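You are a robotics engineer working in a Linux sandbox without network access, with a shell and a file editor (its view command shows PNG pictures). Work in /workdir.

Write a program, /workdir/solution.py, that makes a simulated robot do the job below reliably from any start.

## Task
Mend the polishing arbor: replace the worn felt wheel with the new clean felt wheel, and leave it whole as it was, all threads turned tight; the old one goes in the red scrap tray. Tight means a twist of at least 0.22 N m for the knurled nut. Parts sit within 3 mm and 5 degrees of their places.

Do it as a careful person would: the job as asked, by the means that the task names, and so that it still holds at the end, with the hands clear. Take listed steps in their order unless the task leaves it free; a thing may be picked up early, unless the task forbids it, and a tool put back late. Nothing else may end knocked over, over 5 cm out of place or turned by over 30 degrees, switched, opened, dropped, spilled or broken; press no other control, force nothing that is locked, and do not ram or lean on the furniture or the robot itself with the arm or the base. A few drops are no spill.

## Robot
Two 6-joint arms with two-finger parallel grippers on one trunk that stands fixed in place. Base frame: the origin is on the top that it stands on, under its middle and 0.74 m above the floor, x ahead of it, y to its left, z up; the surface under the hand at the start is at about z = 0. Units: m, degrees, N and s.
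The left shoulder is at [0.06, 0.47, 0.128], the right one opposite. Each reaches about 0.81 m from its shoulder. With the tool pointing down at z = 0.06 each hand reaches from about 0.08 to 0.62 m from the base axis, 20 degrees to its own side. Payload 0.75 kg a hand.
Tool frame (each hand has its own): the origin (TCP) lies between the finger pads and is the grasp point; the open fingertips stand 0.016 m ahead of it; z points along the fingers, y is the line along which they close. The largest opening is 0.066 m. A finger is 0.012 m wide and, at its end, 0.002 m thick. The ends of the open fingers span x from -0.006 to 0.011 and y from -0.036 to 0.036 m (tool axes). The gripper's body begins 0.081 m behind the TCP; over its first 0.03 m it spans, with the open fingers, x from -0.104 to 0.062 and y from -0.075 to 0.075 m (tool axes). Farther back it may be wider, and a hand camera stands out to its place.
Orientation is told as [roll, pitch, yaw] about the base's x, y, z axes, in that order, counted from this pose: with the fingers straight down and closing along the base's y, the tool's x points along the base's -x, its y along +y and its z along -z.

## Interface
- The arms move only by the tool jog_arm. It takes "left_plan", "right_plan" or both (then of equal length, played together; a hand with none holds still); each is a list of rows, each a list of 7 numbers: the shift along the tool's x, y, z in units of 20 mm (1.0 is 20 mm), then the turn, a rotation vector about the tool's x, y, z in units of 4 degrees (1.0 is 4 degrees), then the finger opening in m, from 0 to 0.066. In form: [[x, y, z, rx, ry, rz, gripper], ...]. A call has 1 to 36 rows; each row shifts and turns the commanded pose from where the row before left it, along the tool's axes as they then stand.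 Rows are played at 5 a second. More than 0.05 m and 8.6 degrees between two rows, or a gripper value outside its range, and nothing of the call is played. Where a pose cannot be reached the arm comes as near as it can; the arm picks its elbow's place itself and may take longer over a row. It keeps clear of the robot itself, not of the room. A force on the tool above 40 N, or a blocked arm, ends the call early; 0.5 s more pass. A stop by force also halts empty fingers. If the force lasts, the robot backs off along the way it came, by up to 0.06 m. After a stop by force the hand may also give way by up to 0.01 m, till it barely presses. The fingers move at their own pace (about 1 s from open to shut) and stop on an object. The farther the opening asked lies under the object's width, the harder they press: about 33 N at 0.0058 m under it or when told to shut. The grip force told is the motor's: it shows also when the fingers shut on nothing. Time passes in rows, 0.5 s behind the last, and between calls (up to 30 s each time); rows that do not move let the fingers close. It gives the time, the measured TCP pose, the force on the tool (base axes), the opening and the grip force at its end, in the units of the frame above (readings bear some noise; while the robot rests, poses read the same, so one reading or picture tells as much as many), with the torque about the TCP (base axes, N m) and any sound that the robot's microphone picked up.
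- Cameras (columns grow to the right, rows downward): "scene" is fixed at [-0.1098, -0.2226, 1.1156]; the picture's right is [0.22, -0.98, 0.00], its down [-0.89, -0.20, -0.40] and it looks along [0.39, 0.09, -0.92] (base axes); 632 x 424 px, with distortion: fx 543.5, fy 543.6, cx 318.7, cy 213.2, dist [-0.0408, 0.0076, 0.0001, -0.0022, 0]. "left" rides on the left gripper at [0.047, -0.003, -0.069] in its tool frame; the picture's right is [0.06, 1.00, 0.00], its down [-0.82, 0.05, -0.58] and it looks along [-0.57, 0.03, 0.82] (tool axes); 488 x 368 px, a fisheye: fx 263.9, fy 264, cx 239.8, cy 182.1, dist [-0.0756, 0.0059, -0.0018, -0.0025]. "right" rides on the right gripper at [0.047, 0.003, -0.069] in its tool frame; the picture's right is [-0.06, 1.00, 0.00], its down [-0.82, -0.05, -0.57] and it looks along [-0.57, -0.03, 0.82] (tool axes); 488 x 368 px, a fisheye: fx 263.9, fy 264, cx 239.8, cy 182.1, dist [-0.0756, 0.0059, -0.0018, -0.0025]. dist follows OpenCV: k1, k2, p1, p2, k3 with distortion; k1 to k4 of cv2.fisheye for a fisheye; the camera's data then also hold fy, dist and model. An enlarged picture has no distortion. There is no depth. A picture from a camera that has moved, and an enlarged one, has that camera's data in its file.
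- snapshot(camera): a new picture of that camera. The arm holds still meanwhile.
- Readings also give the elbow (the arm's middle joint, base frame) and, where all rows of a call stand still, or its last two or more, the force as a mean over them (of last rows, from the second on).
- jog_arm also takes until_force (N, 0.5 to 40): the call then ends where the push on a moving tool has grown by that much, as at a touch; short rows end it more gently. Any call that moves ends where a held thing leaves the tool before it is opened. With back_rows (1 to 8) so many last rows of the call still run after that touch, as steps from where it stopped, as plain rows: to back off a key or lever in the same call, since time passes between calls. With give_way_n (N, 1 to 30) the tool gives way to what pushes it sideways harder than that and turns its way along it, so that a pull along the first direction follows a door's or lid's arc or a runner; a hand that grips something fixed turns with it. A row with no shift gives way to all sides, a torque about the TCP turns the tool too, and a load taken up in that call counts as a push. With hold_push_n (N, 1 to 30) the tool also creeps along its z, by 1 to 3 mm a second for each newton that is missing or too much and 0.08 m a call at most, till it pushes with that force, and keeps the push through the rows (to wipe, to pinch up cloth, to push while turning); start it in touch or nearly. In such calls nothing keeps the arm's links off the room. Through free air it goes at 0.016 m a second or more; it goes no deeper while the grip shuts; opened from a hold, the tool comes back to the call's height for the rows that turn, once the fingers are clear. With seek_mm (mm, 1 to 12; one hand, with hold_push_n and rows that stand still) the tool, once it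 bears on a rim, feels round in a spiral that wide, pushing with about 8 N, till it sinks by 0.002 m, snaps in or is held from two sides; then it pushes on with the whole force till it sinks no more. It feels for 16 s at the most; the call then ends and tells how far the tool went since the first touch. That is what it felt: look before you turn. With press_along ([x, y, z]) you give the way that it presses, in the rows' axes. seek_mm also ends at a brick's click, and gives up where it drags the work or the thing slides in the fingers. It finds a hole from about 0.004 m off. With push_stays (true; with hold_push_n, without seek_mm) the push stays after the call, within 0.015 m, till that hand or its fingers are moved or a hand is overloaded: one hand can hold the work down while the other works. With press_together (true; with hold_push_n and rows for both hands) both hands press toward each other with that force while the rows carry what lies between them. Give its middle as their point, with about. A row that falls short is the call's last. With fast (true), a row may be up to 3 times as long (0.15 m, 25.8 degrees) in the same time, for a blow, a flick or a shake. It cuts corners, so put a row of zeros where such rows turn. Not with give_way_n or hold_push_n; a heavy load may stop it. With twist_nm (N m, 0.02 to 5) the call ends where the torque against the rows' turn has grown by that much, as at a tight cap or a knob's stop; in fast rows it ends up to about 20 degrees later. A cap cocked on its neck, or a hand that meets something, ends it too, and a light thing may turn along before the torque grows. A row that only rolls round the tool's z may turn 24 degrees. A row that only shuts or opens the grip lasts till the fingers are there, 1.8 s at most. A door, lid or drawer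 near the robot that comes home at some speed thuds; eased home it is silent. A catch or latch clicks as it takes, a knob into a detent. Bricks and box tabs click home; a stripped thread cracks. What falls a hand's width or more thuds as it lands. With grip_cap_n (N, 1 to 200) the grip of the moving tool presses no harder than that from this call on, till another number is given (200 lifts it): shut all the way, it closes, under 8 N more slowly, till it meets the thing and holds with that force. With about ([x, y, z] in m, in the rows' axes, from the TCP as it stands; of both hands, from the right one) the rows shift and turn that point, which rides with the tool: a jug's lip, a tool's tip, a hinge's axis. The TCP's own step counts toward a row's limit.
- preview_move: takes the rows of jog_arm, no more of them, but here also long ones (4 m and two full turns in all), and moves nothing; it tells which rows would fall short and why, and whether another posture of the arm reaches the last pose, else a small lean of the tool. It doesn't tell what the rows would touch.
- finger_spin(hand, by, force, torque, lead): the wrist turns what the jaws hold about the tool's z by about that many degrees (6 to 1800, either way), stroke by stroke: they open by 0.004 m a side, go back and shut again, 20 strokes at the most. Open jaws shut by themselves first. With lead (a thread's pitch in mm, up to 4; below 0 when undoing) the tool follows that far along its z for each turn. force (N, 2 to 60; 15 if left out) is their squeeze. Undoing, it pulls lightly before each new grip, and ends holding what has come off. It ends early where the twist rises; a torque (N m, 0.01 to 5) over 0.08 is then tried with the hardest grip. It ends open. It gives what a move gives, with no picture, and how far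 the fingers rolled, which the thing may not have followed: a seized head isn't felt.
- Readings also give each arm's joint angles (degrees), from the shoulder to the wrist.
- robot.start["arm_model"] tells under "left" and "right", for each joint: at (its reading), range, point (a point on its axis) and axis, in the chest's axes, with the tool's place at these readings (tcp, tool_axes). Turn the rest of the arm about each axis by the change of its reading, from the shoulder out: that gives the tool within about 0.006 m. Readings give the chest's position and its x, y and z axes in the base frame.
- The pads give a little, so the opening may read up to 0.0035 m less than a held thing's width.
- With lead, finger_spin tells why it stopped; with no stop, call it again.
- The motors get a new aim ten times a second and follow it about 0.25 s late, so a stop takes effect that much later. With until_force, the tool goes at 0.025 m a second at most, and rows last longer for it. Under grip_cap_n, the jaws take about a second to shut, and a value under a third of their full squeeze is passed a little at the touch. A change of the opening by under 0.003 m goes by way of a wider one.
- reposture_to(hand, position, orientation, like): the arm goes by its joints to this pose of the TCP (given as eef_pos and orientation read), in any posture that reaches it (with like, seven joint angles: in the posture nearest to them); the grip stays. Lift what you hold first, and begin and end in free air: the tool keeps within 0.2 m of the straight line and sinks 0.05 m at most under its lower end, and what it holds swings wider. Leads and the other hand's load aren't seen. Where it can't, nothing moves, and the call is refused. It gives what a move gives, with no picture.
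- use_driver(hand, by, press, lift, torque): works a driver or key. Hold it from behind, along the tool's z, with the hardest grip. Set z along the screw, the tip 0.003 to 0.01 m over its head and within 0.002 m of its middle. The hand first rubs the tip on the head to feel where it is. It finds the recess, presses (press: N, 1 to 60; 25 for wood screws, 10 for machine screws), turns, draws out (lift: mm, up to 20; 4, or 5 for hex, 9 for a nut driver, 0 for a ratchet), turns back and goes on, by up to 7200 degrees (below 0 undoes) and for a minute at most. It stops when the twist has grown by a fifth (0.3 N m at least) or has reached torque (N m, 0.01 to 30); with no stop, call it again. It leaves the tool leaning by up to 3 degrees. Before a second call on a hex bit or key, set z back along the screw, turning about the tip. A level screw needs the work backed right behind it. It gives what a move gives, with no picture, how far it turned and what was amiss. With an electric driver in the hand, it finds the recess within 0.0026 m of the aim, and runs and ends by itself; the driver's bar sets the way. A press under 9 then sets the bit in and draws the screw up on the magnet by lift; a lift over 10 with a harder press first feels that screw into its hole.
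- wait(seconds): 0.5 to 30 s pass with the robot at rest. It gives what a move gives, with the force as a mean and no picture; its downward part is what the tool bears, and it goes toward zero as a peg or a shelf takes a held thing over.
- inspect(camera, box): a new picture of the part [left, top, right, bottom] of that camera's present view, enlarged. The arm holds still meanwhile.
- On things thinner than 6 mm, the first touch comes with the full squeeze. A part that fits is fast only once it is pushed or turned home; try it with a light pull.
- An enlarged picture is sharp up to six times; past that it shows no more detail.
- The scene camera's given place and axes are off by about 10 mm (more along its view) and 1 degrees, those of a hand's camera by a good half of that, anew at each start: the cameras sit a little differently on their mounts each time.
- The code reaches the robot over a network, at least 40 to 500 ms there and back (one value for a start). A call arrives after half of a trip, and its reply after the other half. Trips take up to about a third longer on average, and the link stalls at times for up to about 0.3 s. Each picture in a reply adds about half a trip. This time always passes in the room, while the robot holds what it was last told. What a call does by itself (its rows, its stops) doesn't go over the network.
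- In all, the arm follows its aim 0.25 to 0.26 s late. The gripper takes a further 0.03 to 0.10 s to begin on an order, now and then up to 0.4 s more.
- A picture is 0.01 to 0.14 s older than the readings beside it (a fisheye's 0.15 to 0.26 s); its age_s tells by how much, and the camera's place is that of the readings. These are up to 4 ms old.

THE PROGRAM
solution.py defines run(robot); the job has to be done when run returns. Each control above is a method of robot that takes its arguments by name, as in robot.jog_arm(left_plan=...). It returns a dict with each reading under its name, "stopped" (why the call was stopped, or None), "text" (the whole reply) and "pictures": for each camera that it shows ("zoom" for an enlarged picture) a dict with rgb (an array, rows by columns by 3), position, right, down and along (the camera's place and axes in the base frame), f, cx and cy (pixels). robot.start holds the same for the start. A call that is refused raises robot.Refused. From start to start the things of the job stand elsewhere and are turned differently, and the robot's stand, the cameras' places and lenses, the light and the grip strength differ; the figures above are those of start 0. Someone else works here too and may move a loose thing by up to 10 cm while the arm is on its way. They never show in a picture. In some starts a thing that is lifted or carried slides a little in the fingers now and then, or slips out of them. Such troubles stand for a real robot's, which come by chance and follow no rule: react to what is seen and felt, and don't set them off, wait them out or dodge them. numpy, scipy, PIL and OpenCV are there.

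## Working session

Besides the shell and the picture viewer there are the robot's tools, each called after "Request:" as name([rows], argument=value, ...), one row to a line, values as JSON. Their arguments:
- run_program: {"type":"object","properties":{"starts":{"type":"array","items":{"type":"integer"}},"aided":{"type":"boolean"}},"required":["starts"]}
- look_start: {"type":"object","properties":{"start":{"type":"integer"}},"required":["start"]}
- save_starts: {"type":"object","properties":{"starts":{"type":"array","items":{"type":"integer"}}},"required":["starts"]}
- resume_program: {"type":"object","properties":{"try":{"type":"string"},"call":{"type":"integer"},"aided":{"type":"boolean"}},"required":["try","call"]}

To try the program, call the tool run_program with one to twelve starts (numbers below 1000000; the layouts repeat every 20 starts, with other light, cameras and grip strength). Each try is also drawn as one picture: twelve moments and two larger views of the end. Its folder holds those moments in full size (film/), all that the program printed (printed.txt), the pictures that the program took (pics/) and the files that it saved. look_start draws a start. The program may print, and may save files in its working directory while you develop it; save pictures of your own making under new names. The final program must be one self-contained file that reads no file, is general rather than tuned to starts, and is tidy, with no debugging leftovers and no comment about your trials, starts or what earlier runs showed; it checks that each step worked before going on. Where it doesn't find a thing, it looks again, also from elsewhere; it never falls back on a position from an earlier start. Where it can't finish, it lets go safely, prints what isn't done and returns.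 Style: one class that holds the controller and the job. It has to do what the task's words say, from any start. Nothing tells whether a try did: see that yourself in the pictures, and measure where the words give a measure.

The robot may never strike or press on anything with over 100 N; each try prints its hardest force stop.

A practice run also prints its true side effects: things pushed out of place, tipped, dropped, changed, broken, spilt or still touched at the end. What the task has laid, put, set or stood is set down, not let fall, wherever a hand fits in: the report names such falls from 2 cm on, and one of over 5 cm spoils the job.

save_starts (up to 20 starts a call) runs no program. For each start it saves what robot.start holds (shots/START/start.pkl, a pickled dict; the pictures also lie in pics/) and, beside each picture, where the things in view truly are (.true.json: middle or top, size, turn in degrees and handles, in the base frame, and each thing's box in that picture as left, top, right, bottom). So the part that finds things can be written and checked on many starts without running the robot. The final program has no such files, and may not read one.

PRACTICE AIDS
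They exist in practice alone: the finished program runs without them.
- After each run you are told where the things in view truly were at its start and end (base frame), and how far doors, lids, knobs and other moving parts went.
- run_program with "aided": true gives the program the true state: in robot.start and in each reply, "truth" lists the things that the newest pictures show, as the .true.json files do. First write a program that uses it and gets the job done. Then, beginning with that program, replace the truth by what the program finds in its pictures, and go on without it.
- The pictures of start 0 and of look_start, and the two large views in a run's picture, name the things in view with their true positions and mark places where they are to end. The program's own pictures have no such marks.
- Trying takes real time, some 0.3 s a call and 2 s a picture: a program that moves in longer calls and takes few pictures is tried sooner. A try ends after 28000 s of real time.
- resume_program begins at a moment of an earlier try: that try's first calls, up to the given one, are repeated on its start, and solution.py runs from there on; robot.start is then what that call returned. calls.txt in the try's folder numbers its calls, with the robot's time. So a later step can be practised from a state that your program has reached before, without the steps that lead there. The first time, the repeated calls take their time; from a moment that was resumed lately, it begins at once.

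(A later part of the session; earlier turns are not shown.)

View /workdir/pics/v.png

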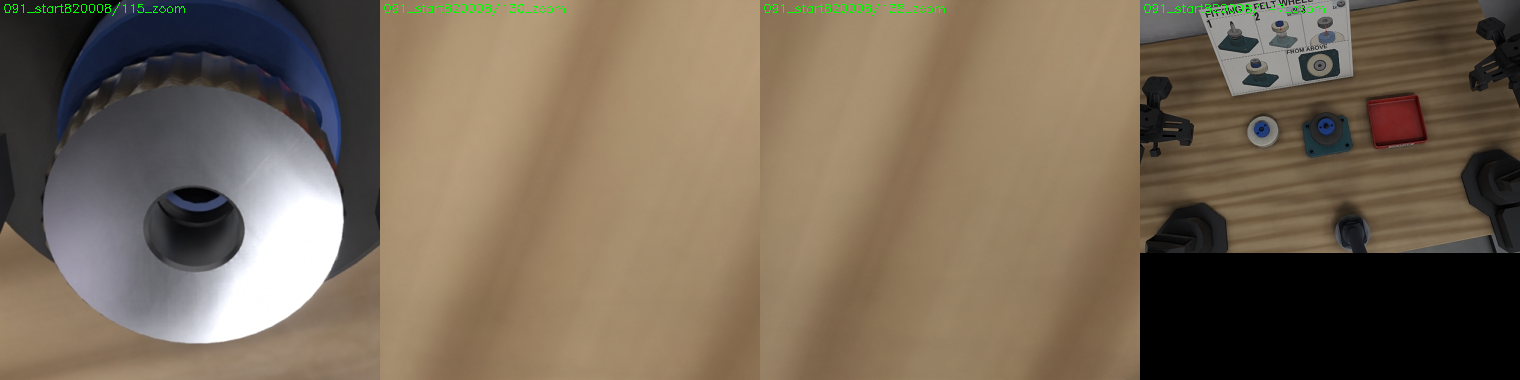

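Request:
run_program(starts=[820011,820012,820013,820014,820015,820016,820017,820018,820019,820020,820021,820028])

```text
start 820011: the program ran to its end; ended at 504 s after 373 calls; force stops 0; side effects: none; picture: runs/092_start820011/film.png
truly, at the start (base frame, m): clean felt wheel middle [0.185, 0.279, 0.022], turned 171.0 degrees; knurled nut middle [0.205, 0.07, 0.126], turned -90.0 degrees; worn felt wheel middle [0.205, 0.07, 0.095], turned -90.0 degrees; felt scrap top [0.21, -0.16, 0.004], turned -93.0 degrees; leaflet middle [0.487, 0.118, 0.133], turned -93.0 degrees
truly, at the end (base frame, m): clean felt wheel middle [0.205, 0.07, 0.095], turned 90.0 degrees; knurled nut middle [0.205, 0.07, 0.126], turned 152.0 degrees; worn felt wheel middle [0.211, -0.156, 0.026], turned -100.0 degrees; felt scrap top [0.211, -0.159, 0.004], turned -93.0 degrees; red scrap tray middle [0.211, -0.159, 0.015], turned -93.0 degrees; leaflet middle [0.487, 0.118, 0.133], turned -93.0 degrees
The nut is turned home with a twist of 0.64 N m.
Done: the clean wheel is on, its nut is tight, and the worn wheel is in the tray.

start 820012: the program ran to its end; ended at 605 s after 470 calls; force stops 0; side effects: none; picture: runs/092_start820012/film.png
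truly, at the start (base frame, m): clean felt wheel middle [0.337, 0.184, 0.022], turned -48.0 degrees; knurled nut middle [0.305, 0.02, 0.126], turned -90.0 degrees; worn felt wheel middle [0.305, 0.02, 0.095], turned -90.0 degrees; felt scrap top [0.31, -0.21, 0.004], turned -93.0 degrees; red scrap tray middle [0.31, -0.21, 0.015], turned -93.0 degrees; leaflet middle [0.592, 0.074, 0.133], turned -88.0 degrees
truly, at the end (base frame, m): clean felt wheel middle [0.305, 0.02, 0.095], turned -90.0 degrees; knurled nut middle [0.305, 0.02, 0.126], turned 145.0 degrees; worn felt wheel middle [0.312, -0.205, 0.026], turned -107.0 degrees; felt scrap top [0.311, -0.208, 0.004], turned -93.0 degrees; red scrap tray middle [0.311, -0.208, 0.015], turned -93.0 degrees
Setback: the worn wheel slipped out of the fingers.
Setback: the nut slipped out of the fingers.
The nut is turned home with a twist of 0.51 N m.
Done: the clean wheel is on, its nut is tight, and the worn wheel is in the tray.

start 820013: the program ran to its end; ended at 485 s after 340 calls; force stops 0; side effects: none; picture: runs/092_start820013/film.png
truly, at the start (base frame, m): clean felt wheel middle [0.309, 0.22, 0.022], turned -146.0 degrees; knurled nut middle [0.305, 0.07, 0.126], turned -90.0 degrees; worn felt wheel middle [0.305, 0.07, 0.095], turned -90.0 degrees; felt scrap top [0.31, -0.16, 0.004], turned -93.0 degrees; red scrap tray middle [0.31, -0.16, 0.015], turned -93.0 degrees; leaflet middle [0.554, 0.171, 0.133], turned -82.0 degrees
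truly, at the end (base frame, m): clean felt wheel middle [0.305, 0.07, 0.095], turned 89.0 degrees; knurled nut middle [0.305, 0.07, 0.126], turned 142.0 degrees; worn felt wheel middle [0.315, -0.161, 0.026], turned -105.0 degrees; felt scrap top [0.311, -0.158, 0.004], turned -93.0 degrees; red scrap tray middle [0.311, -0.158, 0.015], turned -93.0 degrees; leaflet middle [0.554, 0.171, 0.133], turned -82.0 degrees
The nut is turned home with a twist of 0.63 N m.
Done: the clean wheel is on, its nut is tight, and the worn wheel is in the tray.

start 820014: the program ran to its end; ended at 483 s after 369 calls; force stops 0; side effects: none; picture: runs/092_start820014/film.png
truly, at the start (base frame, m): clean felt wheel middle [0.345, 0.169, 0.022], turned -164.0 degrees; knurled nut middle [0.305, 0.02, 0.126], turned -90.0 degrees; worn felt wheel middle [0.305, 0.02, 0.095], turned -90.0 degrees; felt scrap top [0.31, -0.21, 0.004], turned -93.0 degrees; red scrap tray middle [0.31, -0.21, 0.015], turned -93.0 degrees; leaflet middle [0.591, 0.0, 0.133], turned -94.0 degrees
truly, at the end (base frame, m): clean felt wheel middle [0.305, 0.02, 0.095], turned -90.0 degrees; knurled nut middle [0.305, 0.02, 0.126], turned 142.0 degrees; worn felt wheel middle [0.311, -0.205, 0.026], turned -106.0 degrees; felt scrap top [0.311, -0.209, 0.004], turned -93.0 degrees; red scrap tray middle [0.311, -0.209, 0.015], turned -93.0 degrees
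The nut is turned home with a twist of 0.50 N m.
Done: the clean wheel is on, its nut is tight, and the worn wheel is in the tray.

start 820015: the program ran to its end; ended at 485 s after 349 calls; force stops 0; side effects: none; picture: runs/092_start820015/film.png
truly, at the start (base frame, m): clean felt wheel middle [0.106, 0.134, 0.022], turned -170.0 degrees; knurled nut middle [0.205, -0.03, 0.126], turned -90.0 degrees; worn felt wheel middle [0.205, -0.03, 0.095], turned -90.0 degrees; felt scrap top [0.21, -0.26, 0.004], turned -93.0 degrees; red scrap tray middle [0.21, -0.26, 0.015], turned -93.0 degrees; leaflet middle [0.482, 0.013, 0.133], turned -99.0 degrees
truly, at the end (base frame, m): clean felt wheel middle [0.205, -0.03, 0.095], turned -90.0 degrees; knurled nut middle [0.205, -0.03, 0.126], turned 151.0 degrees; worn felt wheel middle [0.212, -0.261, 0.026], turned -109.0 degrees; felt scrap top [0.21, -0.26, 0.004], turned -93.0 degrees; red scrap tray middle [0.21, -0.26, 0.015], turned -93.0 degrees
The nut is turned home with a twist of 0.57 N m.
Done: the clean wheel is on, its nut is tight, and the worn wheel is in the tray.

start 820016: the program ran to its end; ended at 506 s after 345 calls; force stops 0; side effects: none; picture: runs/092_start820016/film.png
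truly, at the start (base frame, m): clean felt wheel middle [0.396, 0.079, 0.022], turned 167.0 degrees; knurled nut middle [0.305, -0.03, 0.126], turned -90.0 degrees; worn felt wheel middle [0.305, -0.03, 0.095], turned -90.0 degrees; felt scrap top [0.31, -0.26, 0.004], turned -93.0 degrees; red scrap tray middle [0.31, -0.26, 0.015], turned -93.0 degrees; leaflet middle [0.595, -0.131, 0.133], turned -93.0 degrees
truly, at the end (base frame, m): clean felt wheel middle [0.305, -0.03, 0.095], turned -92.0 degrees; knurled nut middle [0.305, -0.03, 0.126], turned 134.0 degrees; worn felt wheel middle [0.31, -0.259, 0.026], turned -111.0 degrees; felt scrap top [0.31, -0.26, 0.004], turned -93.0 degrees; red scrap tray middle [0.31, -0.26, 0.015], turned -93.0 degrees; leaflet middle [0.595, -0.131, 0.133], turned -93.0 degrees
The nut is turned home with a twist of 0.50 N m.
Done: the clean wheel is on, its nut is tight, and the worn wheel is in the tray.

start 820017: the program ran to its end; ended at 581 s after 381 calls; force stops 0; side effects: none; picture: runs/092_start820017/film.png
truly, at the start (base frame, m): clean felt wheel middle [0.174, 0.263, 0.022], turned 39.0 degrees; knurled nut middle [0.255, 0.02, 0.126], turned -90.0 degrees; worn felt wheel middle [0.255, 0.02, 0.095], turned -90.0 degrees; felt scrap top [0.26, -0.21, 0.004], turned -93.0 degrees; red scrap tray middle [0.26, -0.21, 0.015], turned -93.0 degrees; leaflet middle [0.558, -0.056, 0.133], turned -100.0 degrees
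truly, at the end (base frame, m): clean felt wheel middle [0.255, 0.02, 0.095], turned 90.0 degrees; knurled nut middle [0.255, 0.02, 0.126], turned 138.0 degrees; worn felt wheel middle [0.265, -0.21, 0.026], turned -104.0 degrees; felt scrap top [0.261, -0.208, 0.004], turned -93.0 degrees; red scrap tray middle [0.261, -0.208, 0.015], turned -93.0 degrees
The nut is turned home with a twist of 0.44 N m.
Done: the clean wheel is on, its nut is tight, and the worn wheel is in the tray.

start 820018: the program ran to its end; ended at 469 s after 361 calls; force stops 0; side effects: none; picture: runs/092_start820018/film.png
truly, at the start (base frame, m): clean felt wheel middle [0.188, 0.249, 0.022], turned 4.0 degrees; knurled nut middle [0.255, 0.02, 0.126], turned -90.0 degrees; worn felt wheel middle [0.255, 0.02, 0.095], turned -90.0 degrees; felt scrap top [0.26, -0.21, 0.004], turned -93.0 degrees; red scrap tray middle [0.26, -0.21, 0.015], turned -93.0 degrees; leaflet middle [0.539, 0.118, 0.133], turned -83.0 degrees
truly, at the end (base frame, m): clean felt wheel middle [0.255, 0.02, 0.095], turned -90.0 degrees; knurled nut middle [0.255, 0.02, 0.126], turned 137.0 degrees; worn felt wheel middle [0.263, -0.209, 0.026], turned -106.0 degrees; felt scrap top [0.261, -0.209, 0.004], turned -93.0 degrees; red scrap tray middle [0.261, -0.209, 0.015], turned -93.0 degrees; leaflet middle [0.539, 0.118, 0.133], turned -83.0 degrees
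The nut is turned home with a twist of 0.46 N m.
Done: the clean wheel is on, its nut is tight, and the worn wheel is in the tray.

start 820019: the program ran to its end; ended at 551 s after 416 calls; force stops 0; side effects: none; picture: runs/092_start820019/film.png
truly, at the start (base frame, m): clean felt wheel middle [0.161, 0.236, 0.022], turned 43.0 degrees; knurled nut middle [0.205, 0.02, 0.126], turned -90.0 degrees; worn felt wheel middle [0.205, 0.02, 0.095], turned -90.0 degrees; felt scrap top [0.21, -0.21, 0.004], turned -93.0 degrees; leaflet middle [0.458, 0.117, 0.133], turned -78.0 degrees; red scrap tray middle [0.21, -0.21, 0.015], turned -93.0 degrees
truly, at the end (base frame, m): clean felt wheel middle [0.205, 0.02, 0.095], turned 90.0 degrees; knurled nut middle [0.205, 0.02, 0.126], turned 69.0 degrees; worn felt wheel middle [0.211, -0.208, 0.026], turned -103.0 degrees; felt scrap top [0.211, -0.209, 0.004], turned -93.0 degrees; red scrap tray middle [0.211, -0.209, 0.015], turned -93.0 degrees; leaflet middle [0.458, 0.117, 0.133], turned -78.0 degrees
Setback: the nut slipped out of the fingers.
Setback: the nut slipped out of the fingers.
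Setback: the clean wheel slipped out of the fingers.
The nut is turned home with a twist of 0.49 N m.
Done: the clean wheel is on, its nut is tight, and the worn wheel is in the tray.

start 820020: the program ran to its end; ended at 532 s after 360 calls; force stops 0; side effects: none; picture: runs/092_start820020/film.png
truly, at the start (base frame, m): clean felt wheel middle [0.128, 0.16, 0.022], turned -9.0 degrees; knurled nut middle [0.305, 0.12, 0.126], turned -90.0 degrees; worn felt wheel middle [0.305, 0.12, 0.095], turned -90.0 degrees; felt scrap top [0.31, -0.11, 0.004], turned -93.0 degrees; red scrap tray middle [0.31, -0.11, 0.015], turned -93.0 degrees; leaflet middle [0.537, 0.221, 0.133], turned -86.0 degrees
truly, at the end (base frame, m): clean felt wheel middle [0.305, 0.12, 0.095], turned 91.0 degrees; knurled nut middle [0.305, 0.12, 0.126], turned 150.0 degrees; worn felt wheel middle [0.311, -0.112, 0.026], turned -103.0 degrees; felt scrap top [0.311, -0.111, 0.004], turned -93.0 degrees; leaflet middle [0.537, 0.221, 0.133], turned -86.0 degrees; red scrap tray middle [0.311, -0.111, 0.015], turned -93.0 degrees
The nut is turned home with a twist of 0.62 N m.
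Done: the clean wheel is on, its nut is tight, and the worn wheel is in the tray.

start 820021: the program ran to its end; ended at 603 s after 368 calls; force stops 0; side effects: none; picture: runs/092_start820021/film.png
truly, at the start (base frame, m): clean felt wheel middle [0.343, 0.282, 0.022], turned 26.0 degrees; knurled nut middle [0.255, 0.07, 0.126], turned -90.0 degrees; worn felt wheel middle [0.255, 0.07, 0.095], turned -90.0 degrees; felt scrap top [0.26, -0.16, 0.004], turned -93.0 degrees; red scrap tray middle [0.26, -0.16, 0.015], turned -93.0 degrees; leaflet middle [0.549, 0.107, 0.133], turned -89.0 degrees
truly, at the end (base frame, m): clean felt wheel middle [0.255, 0.07, 0.095], turned -90.0 degrees; knurled nut middle [0.255, 0.07, 0.126], turned 139.0 degrees; worn felt wheel middle [0.261, -0.158, 0.026], turned -102.0 degrees; felt scrap top [0.261, -0.159, 0.004], turned -93.0 degrees; red scrap tray middle [0.261, -0.159, 0.015], turned -93.0 degrees; leaflet middle [0.549, 0.107, 0.133], turned -89.0 degrees
Setback: the clean wheel has to be taken another way.
The nut is turned home with a twist of 0.56 N m.
Done: the clean wheel is on, its nut is tight, and the worn wheel is in the tray.

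start 820028: the program ran to its end; ended at 475 s after 374 calls; force stops 0; side effects: none; picture: runs/092_start820028/film.png
truly, at the start (base frame, m): clean felt wheel middle [0.356, 0.221, 0.022], turned -49.0 degrees; knurled nut middle [0.305, 0.02, 0.126], turned -90.0 degrees; worn felt wheel middle [0.305, 0.02, 0.095], turned -90.0 degrees; felt scrap top [0.31, -0.21, 0.004], turned -93.0 degrees; red scrap tray middle [0.31, -0.21, 0.015], turned -93.0 degrees; leaflet middle [0.599, 0.102, 0.133], turned -90.0 degrees
truly, at the end (base frame, m): clean felt wheel middle [0.305, 0.02, 0.095], turned -90.0 degrees; knurled nut middle [0.305, 0.02, 0.126], turned 143.0 degrees; worn felt wheel middle [0.311, -0.21, 0.026], turned -108.0 degrees; felt scrap top [0.311, -0.209, 0.004], turned -93.0 degrees; red scrap tray middle [0.311, -0.209, 0.015], turned -93.0 degrees; leaflet middle [0.599, 0.102, 0.133], turned -90.0 degrees
The nut is turned home with a twist of 0.48 N m.
Done: the clean wheel is on, its nut is tight, and the worn wheel is in the tray.
```

View /workdir/runs/092_start820019/film.png

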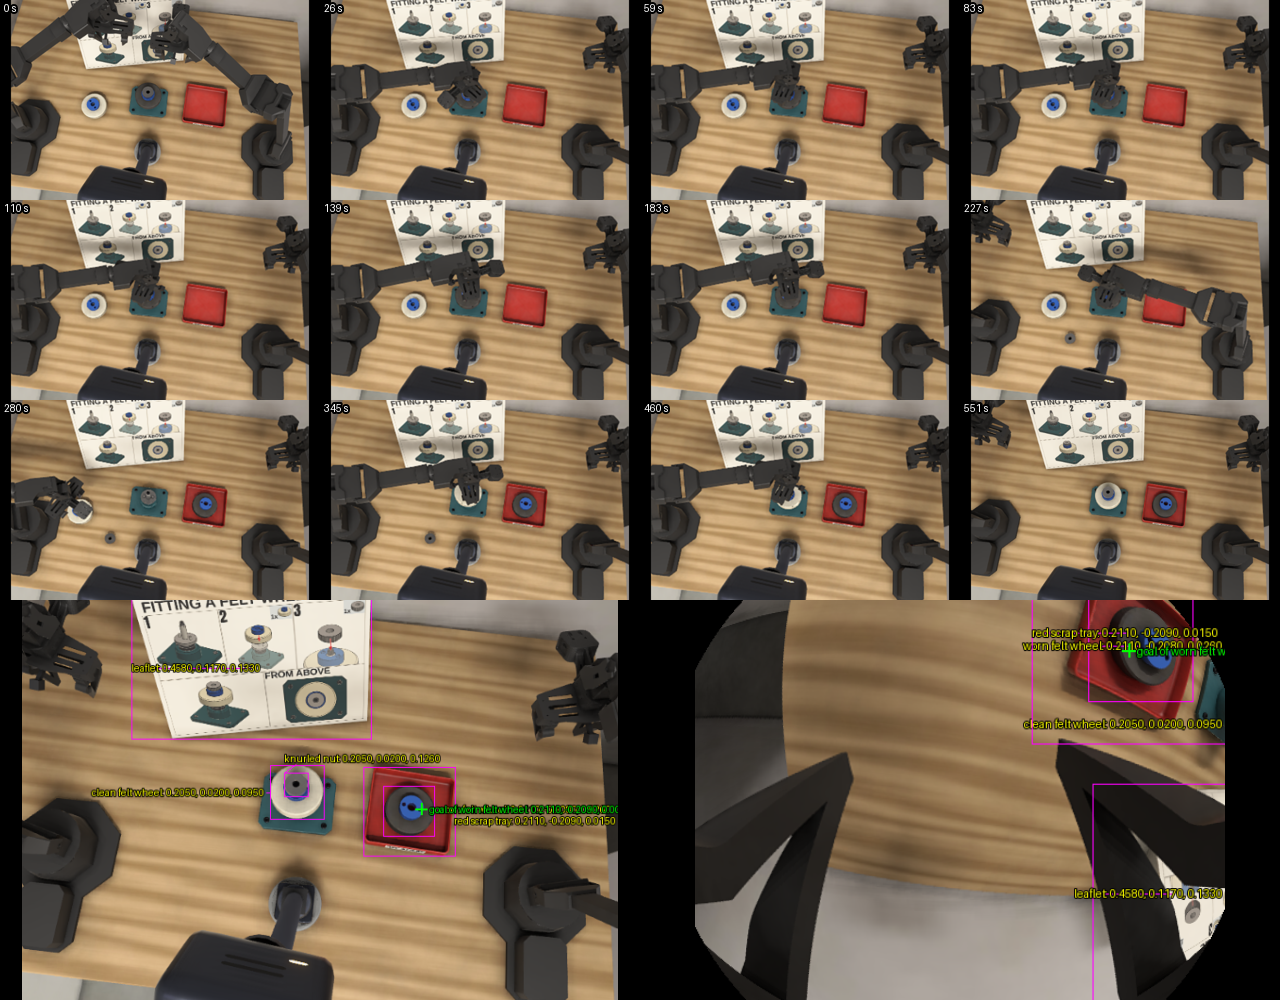

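View /workdir/runs/091_start820006/film.png

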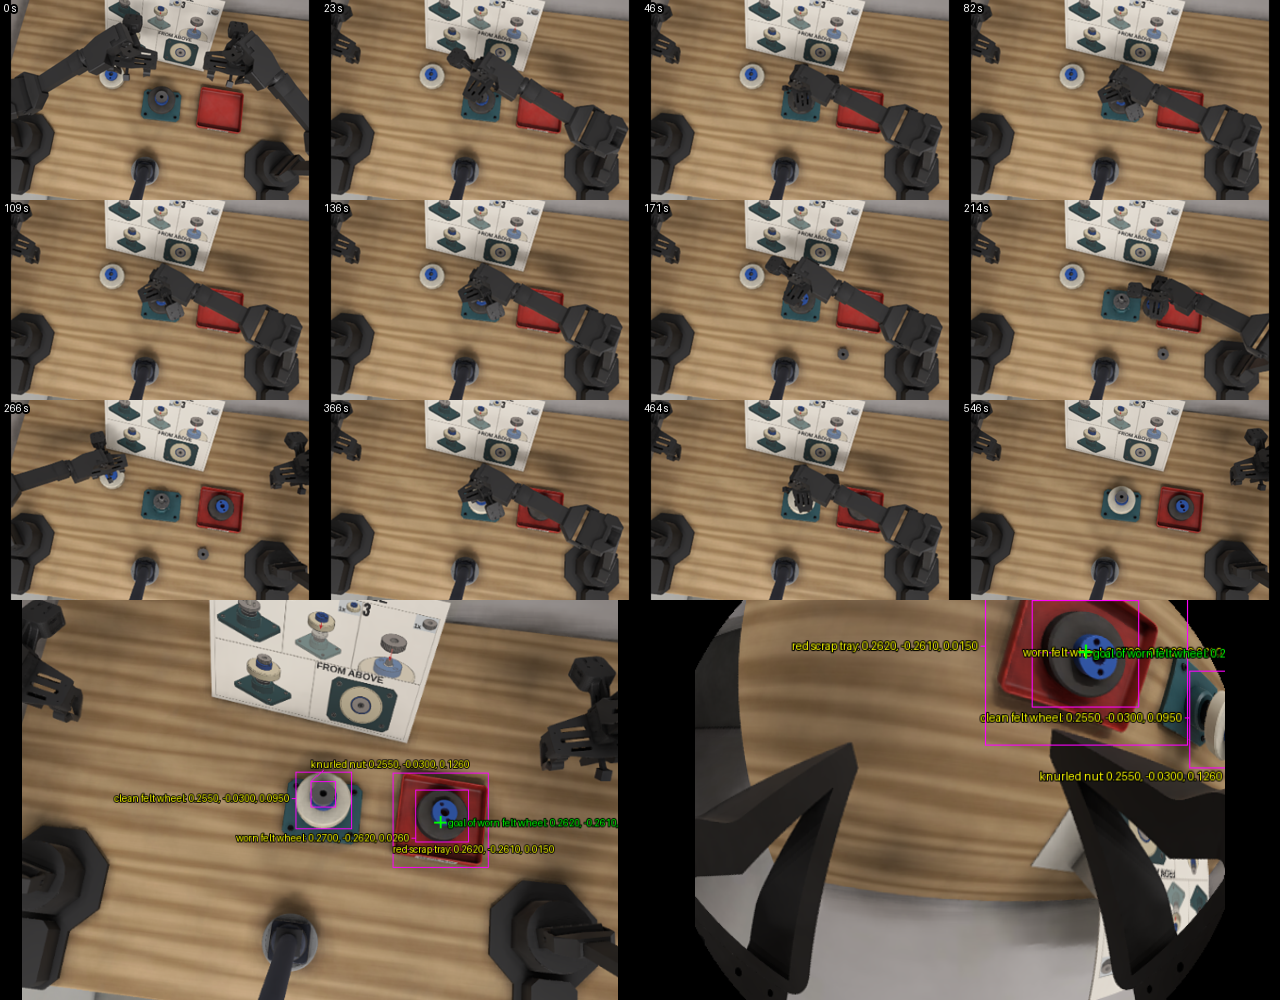

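```bash
cd /workdir && md5sum solution.py final_091.py && grep -nE "open\(|pickle|imwrite|imread|truth|np\.load|np\.save|import os|import sys" solution.py; grep -n "^class \|^def run" solution.py; grep -n "print(" solution.py; grep -niE "start [0-9]|trial|earlier run|debug|todo" solution.py; python3 -m pyflakes solution.py 2>&1 | head; grep -n "def scrap_worn_wheel" -A32 solution.py; grep -c "slipped" runs/09[12]_*/printed.txt | grep -v ":0"; cat runs/09[12]_*/printed.txt | grep -o "twist of [0-9.]*" | sort | sed -n '1p;$p'; grep -l "^Done" runs/09[12]_*/printed.txt | wc -l
```

```text
65fd55e64e0176996ca8798def56b8f0  solution.py
65fd55e64e0176996ca8798def56b8f0  final_091.py
1007:                handy = self.in_the_open(hand, load, pose(p), 0.01)
1035:    def in_the_open(self, hand, name, T, spare=0.0):
1381:            if T[2, 3] < 0.007 and not askew(T) and any(self.in_the_open(h, "nut", T) for h in takers):
62:class Trouble(Exception):
66:class Setback(Exception):
504:class ArborJob:
1536:def run(robot):
1343:                print(f"The nut is turned home with a twist of {max(twists):.2f} N m.")
1512:                print(f"Setback: {setback}.")
1526:            print("Done: the clean wheel is on, its nut is tight, and the worn wheel is in the tray.")
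1528:            print(f"Stopped: {trouble}. Not done: {'; '.join(to_do)}.")
1533:                print(f"While clearing the hands: {trouble}.")
python3.13: No module named pyflakes
1387:    def scrap_worn_wheel(self):
1388-        """Note from the worn wheel's holes how the pins stand, lift it off and set it in the tray."""
1389-        name = "worn wheel"
1390-
1391-        def poses(hand, axes):
1392-            wheel, tray = self.places[name][:3, 3], self.places["tray"][:3, 3]
1393-            swing = yawed(self.bearing(hand, tray)[0] - self.bearing(hand, wheel)[0])
1394-            return [self.grasp_pose(name, axes), self.grasp_pose(name, swing @ axes, pose(tray))]
1395-
1396-        def in_tray():
1397-            T = self.placing_pose(hand, self.places["tray"][:3, 3] * [1, 1, 0])
1398-            if not self.suits(hand, T, 0.02):
1399-                raise Setback("the tray has to be reached another way")
1400-            return T
1401-
1402-        hand, axes = self.posture(name, self.places[name][:3, 3], poses)
1403-        if self.seat is None:
1404-            above = self.grasp_pose(name, axes)
1405-            self.approach(hand, "arbor", lambda: above, (0.07, 0.03))
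1406-            if not self.observe(hand, name):
1407-                raise Setback("the worn wheel's pin holes do not show")
1408-            self.seat = levelled(self.places[name])
1409-            self.seat[:3, 3] = self.places["arbor"][:3, 3] + FLANGE_TOP * UP
1410-        self.pick(hand, name, lambda: axes)
1411-        self.check_hold(hand)
1412-        self.approach(hand, "tray", in_tray, (0.06,))
1413-        self.set_down(hand, self.places["tray"][:3, 3] * [1, 1, 0] + 0.004 * UP)
1414-        T = inv(levelled(self.places["tray"])) @ self.places[name]
1415-        if abs(T[:2, 3]).max() > 0.036 or T[2, 3] > 0.018 or askew(T):
1416-            raise Setback("the worn wheel does not lie in the tray")
1417-
1418-    def wheel_axes(self, hand, axes):
1419-        """How to hold the clean wheel so that its holes meet the pins once the tool is in these axes."""
runs/091_start820003/printed.txt:1
runs/091_start820004/printed.txt:3
runs/091_start820006/printed.txt:1
runs/091_start820008/printed.txt:1
runs/091_start820009/printed.txt:4
runs/092_start820012/printed.txt:2
runs/092_start820019/printed.txt:3
twist of 0.44
twist of 0.64
23
```

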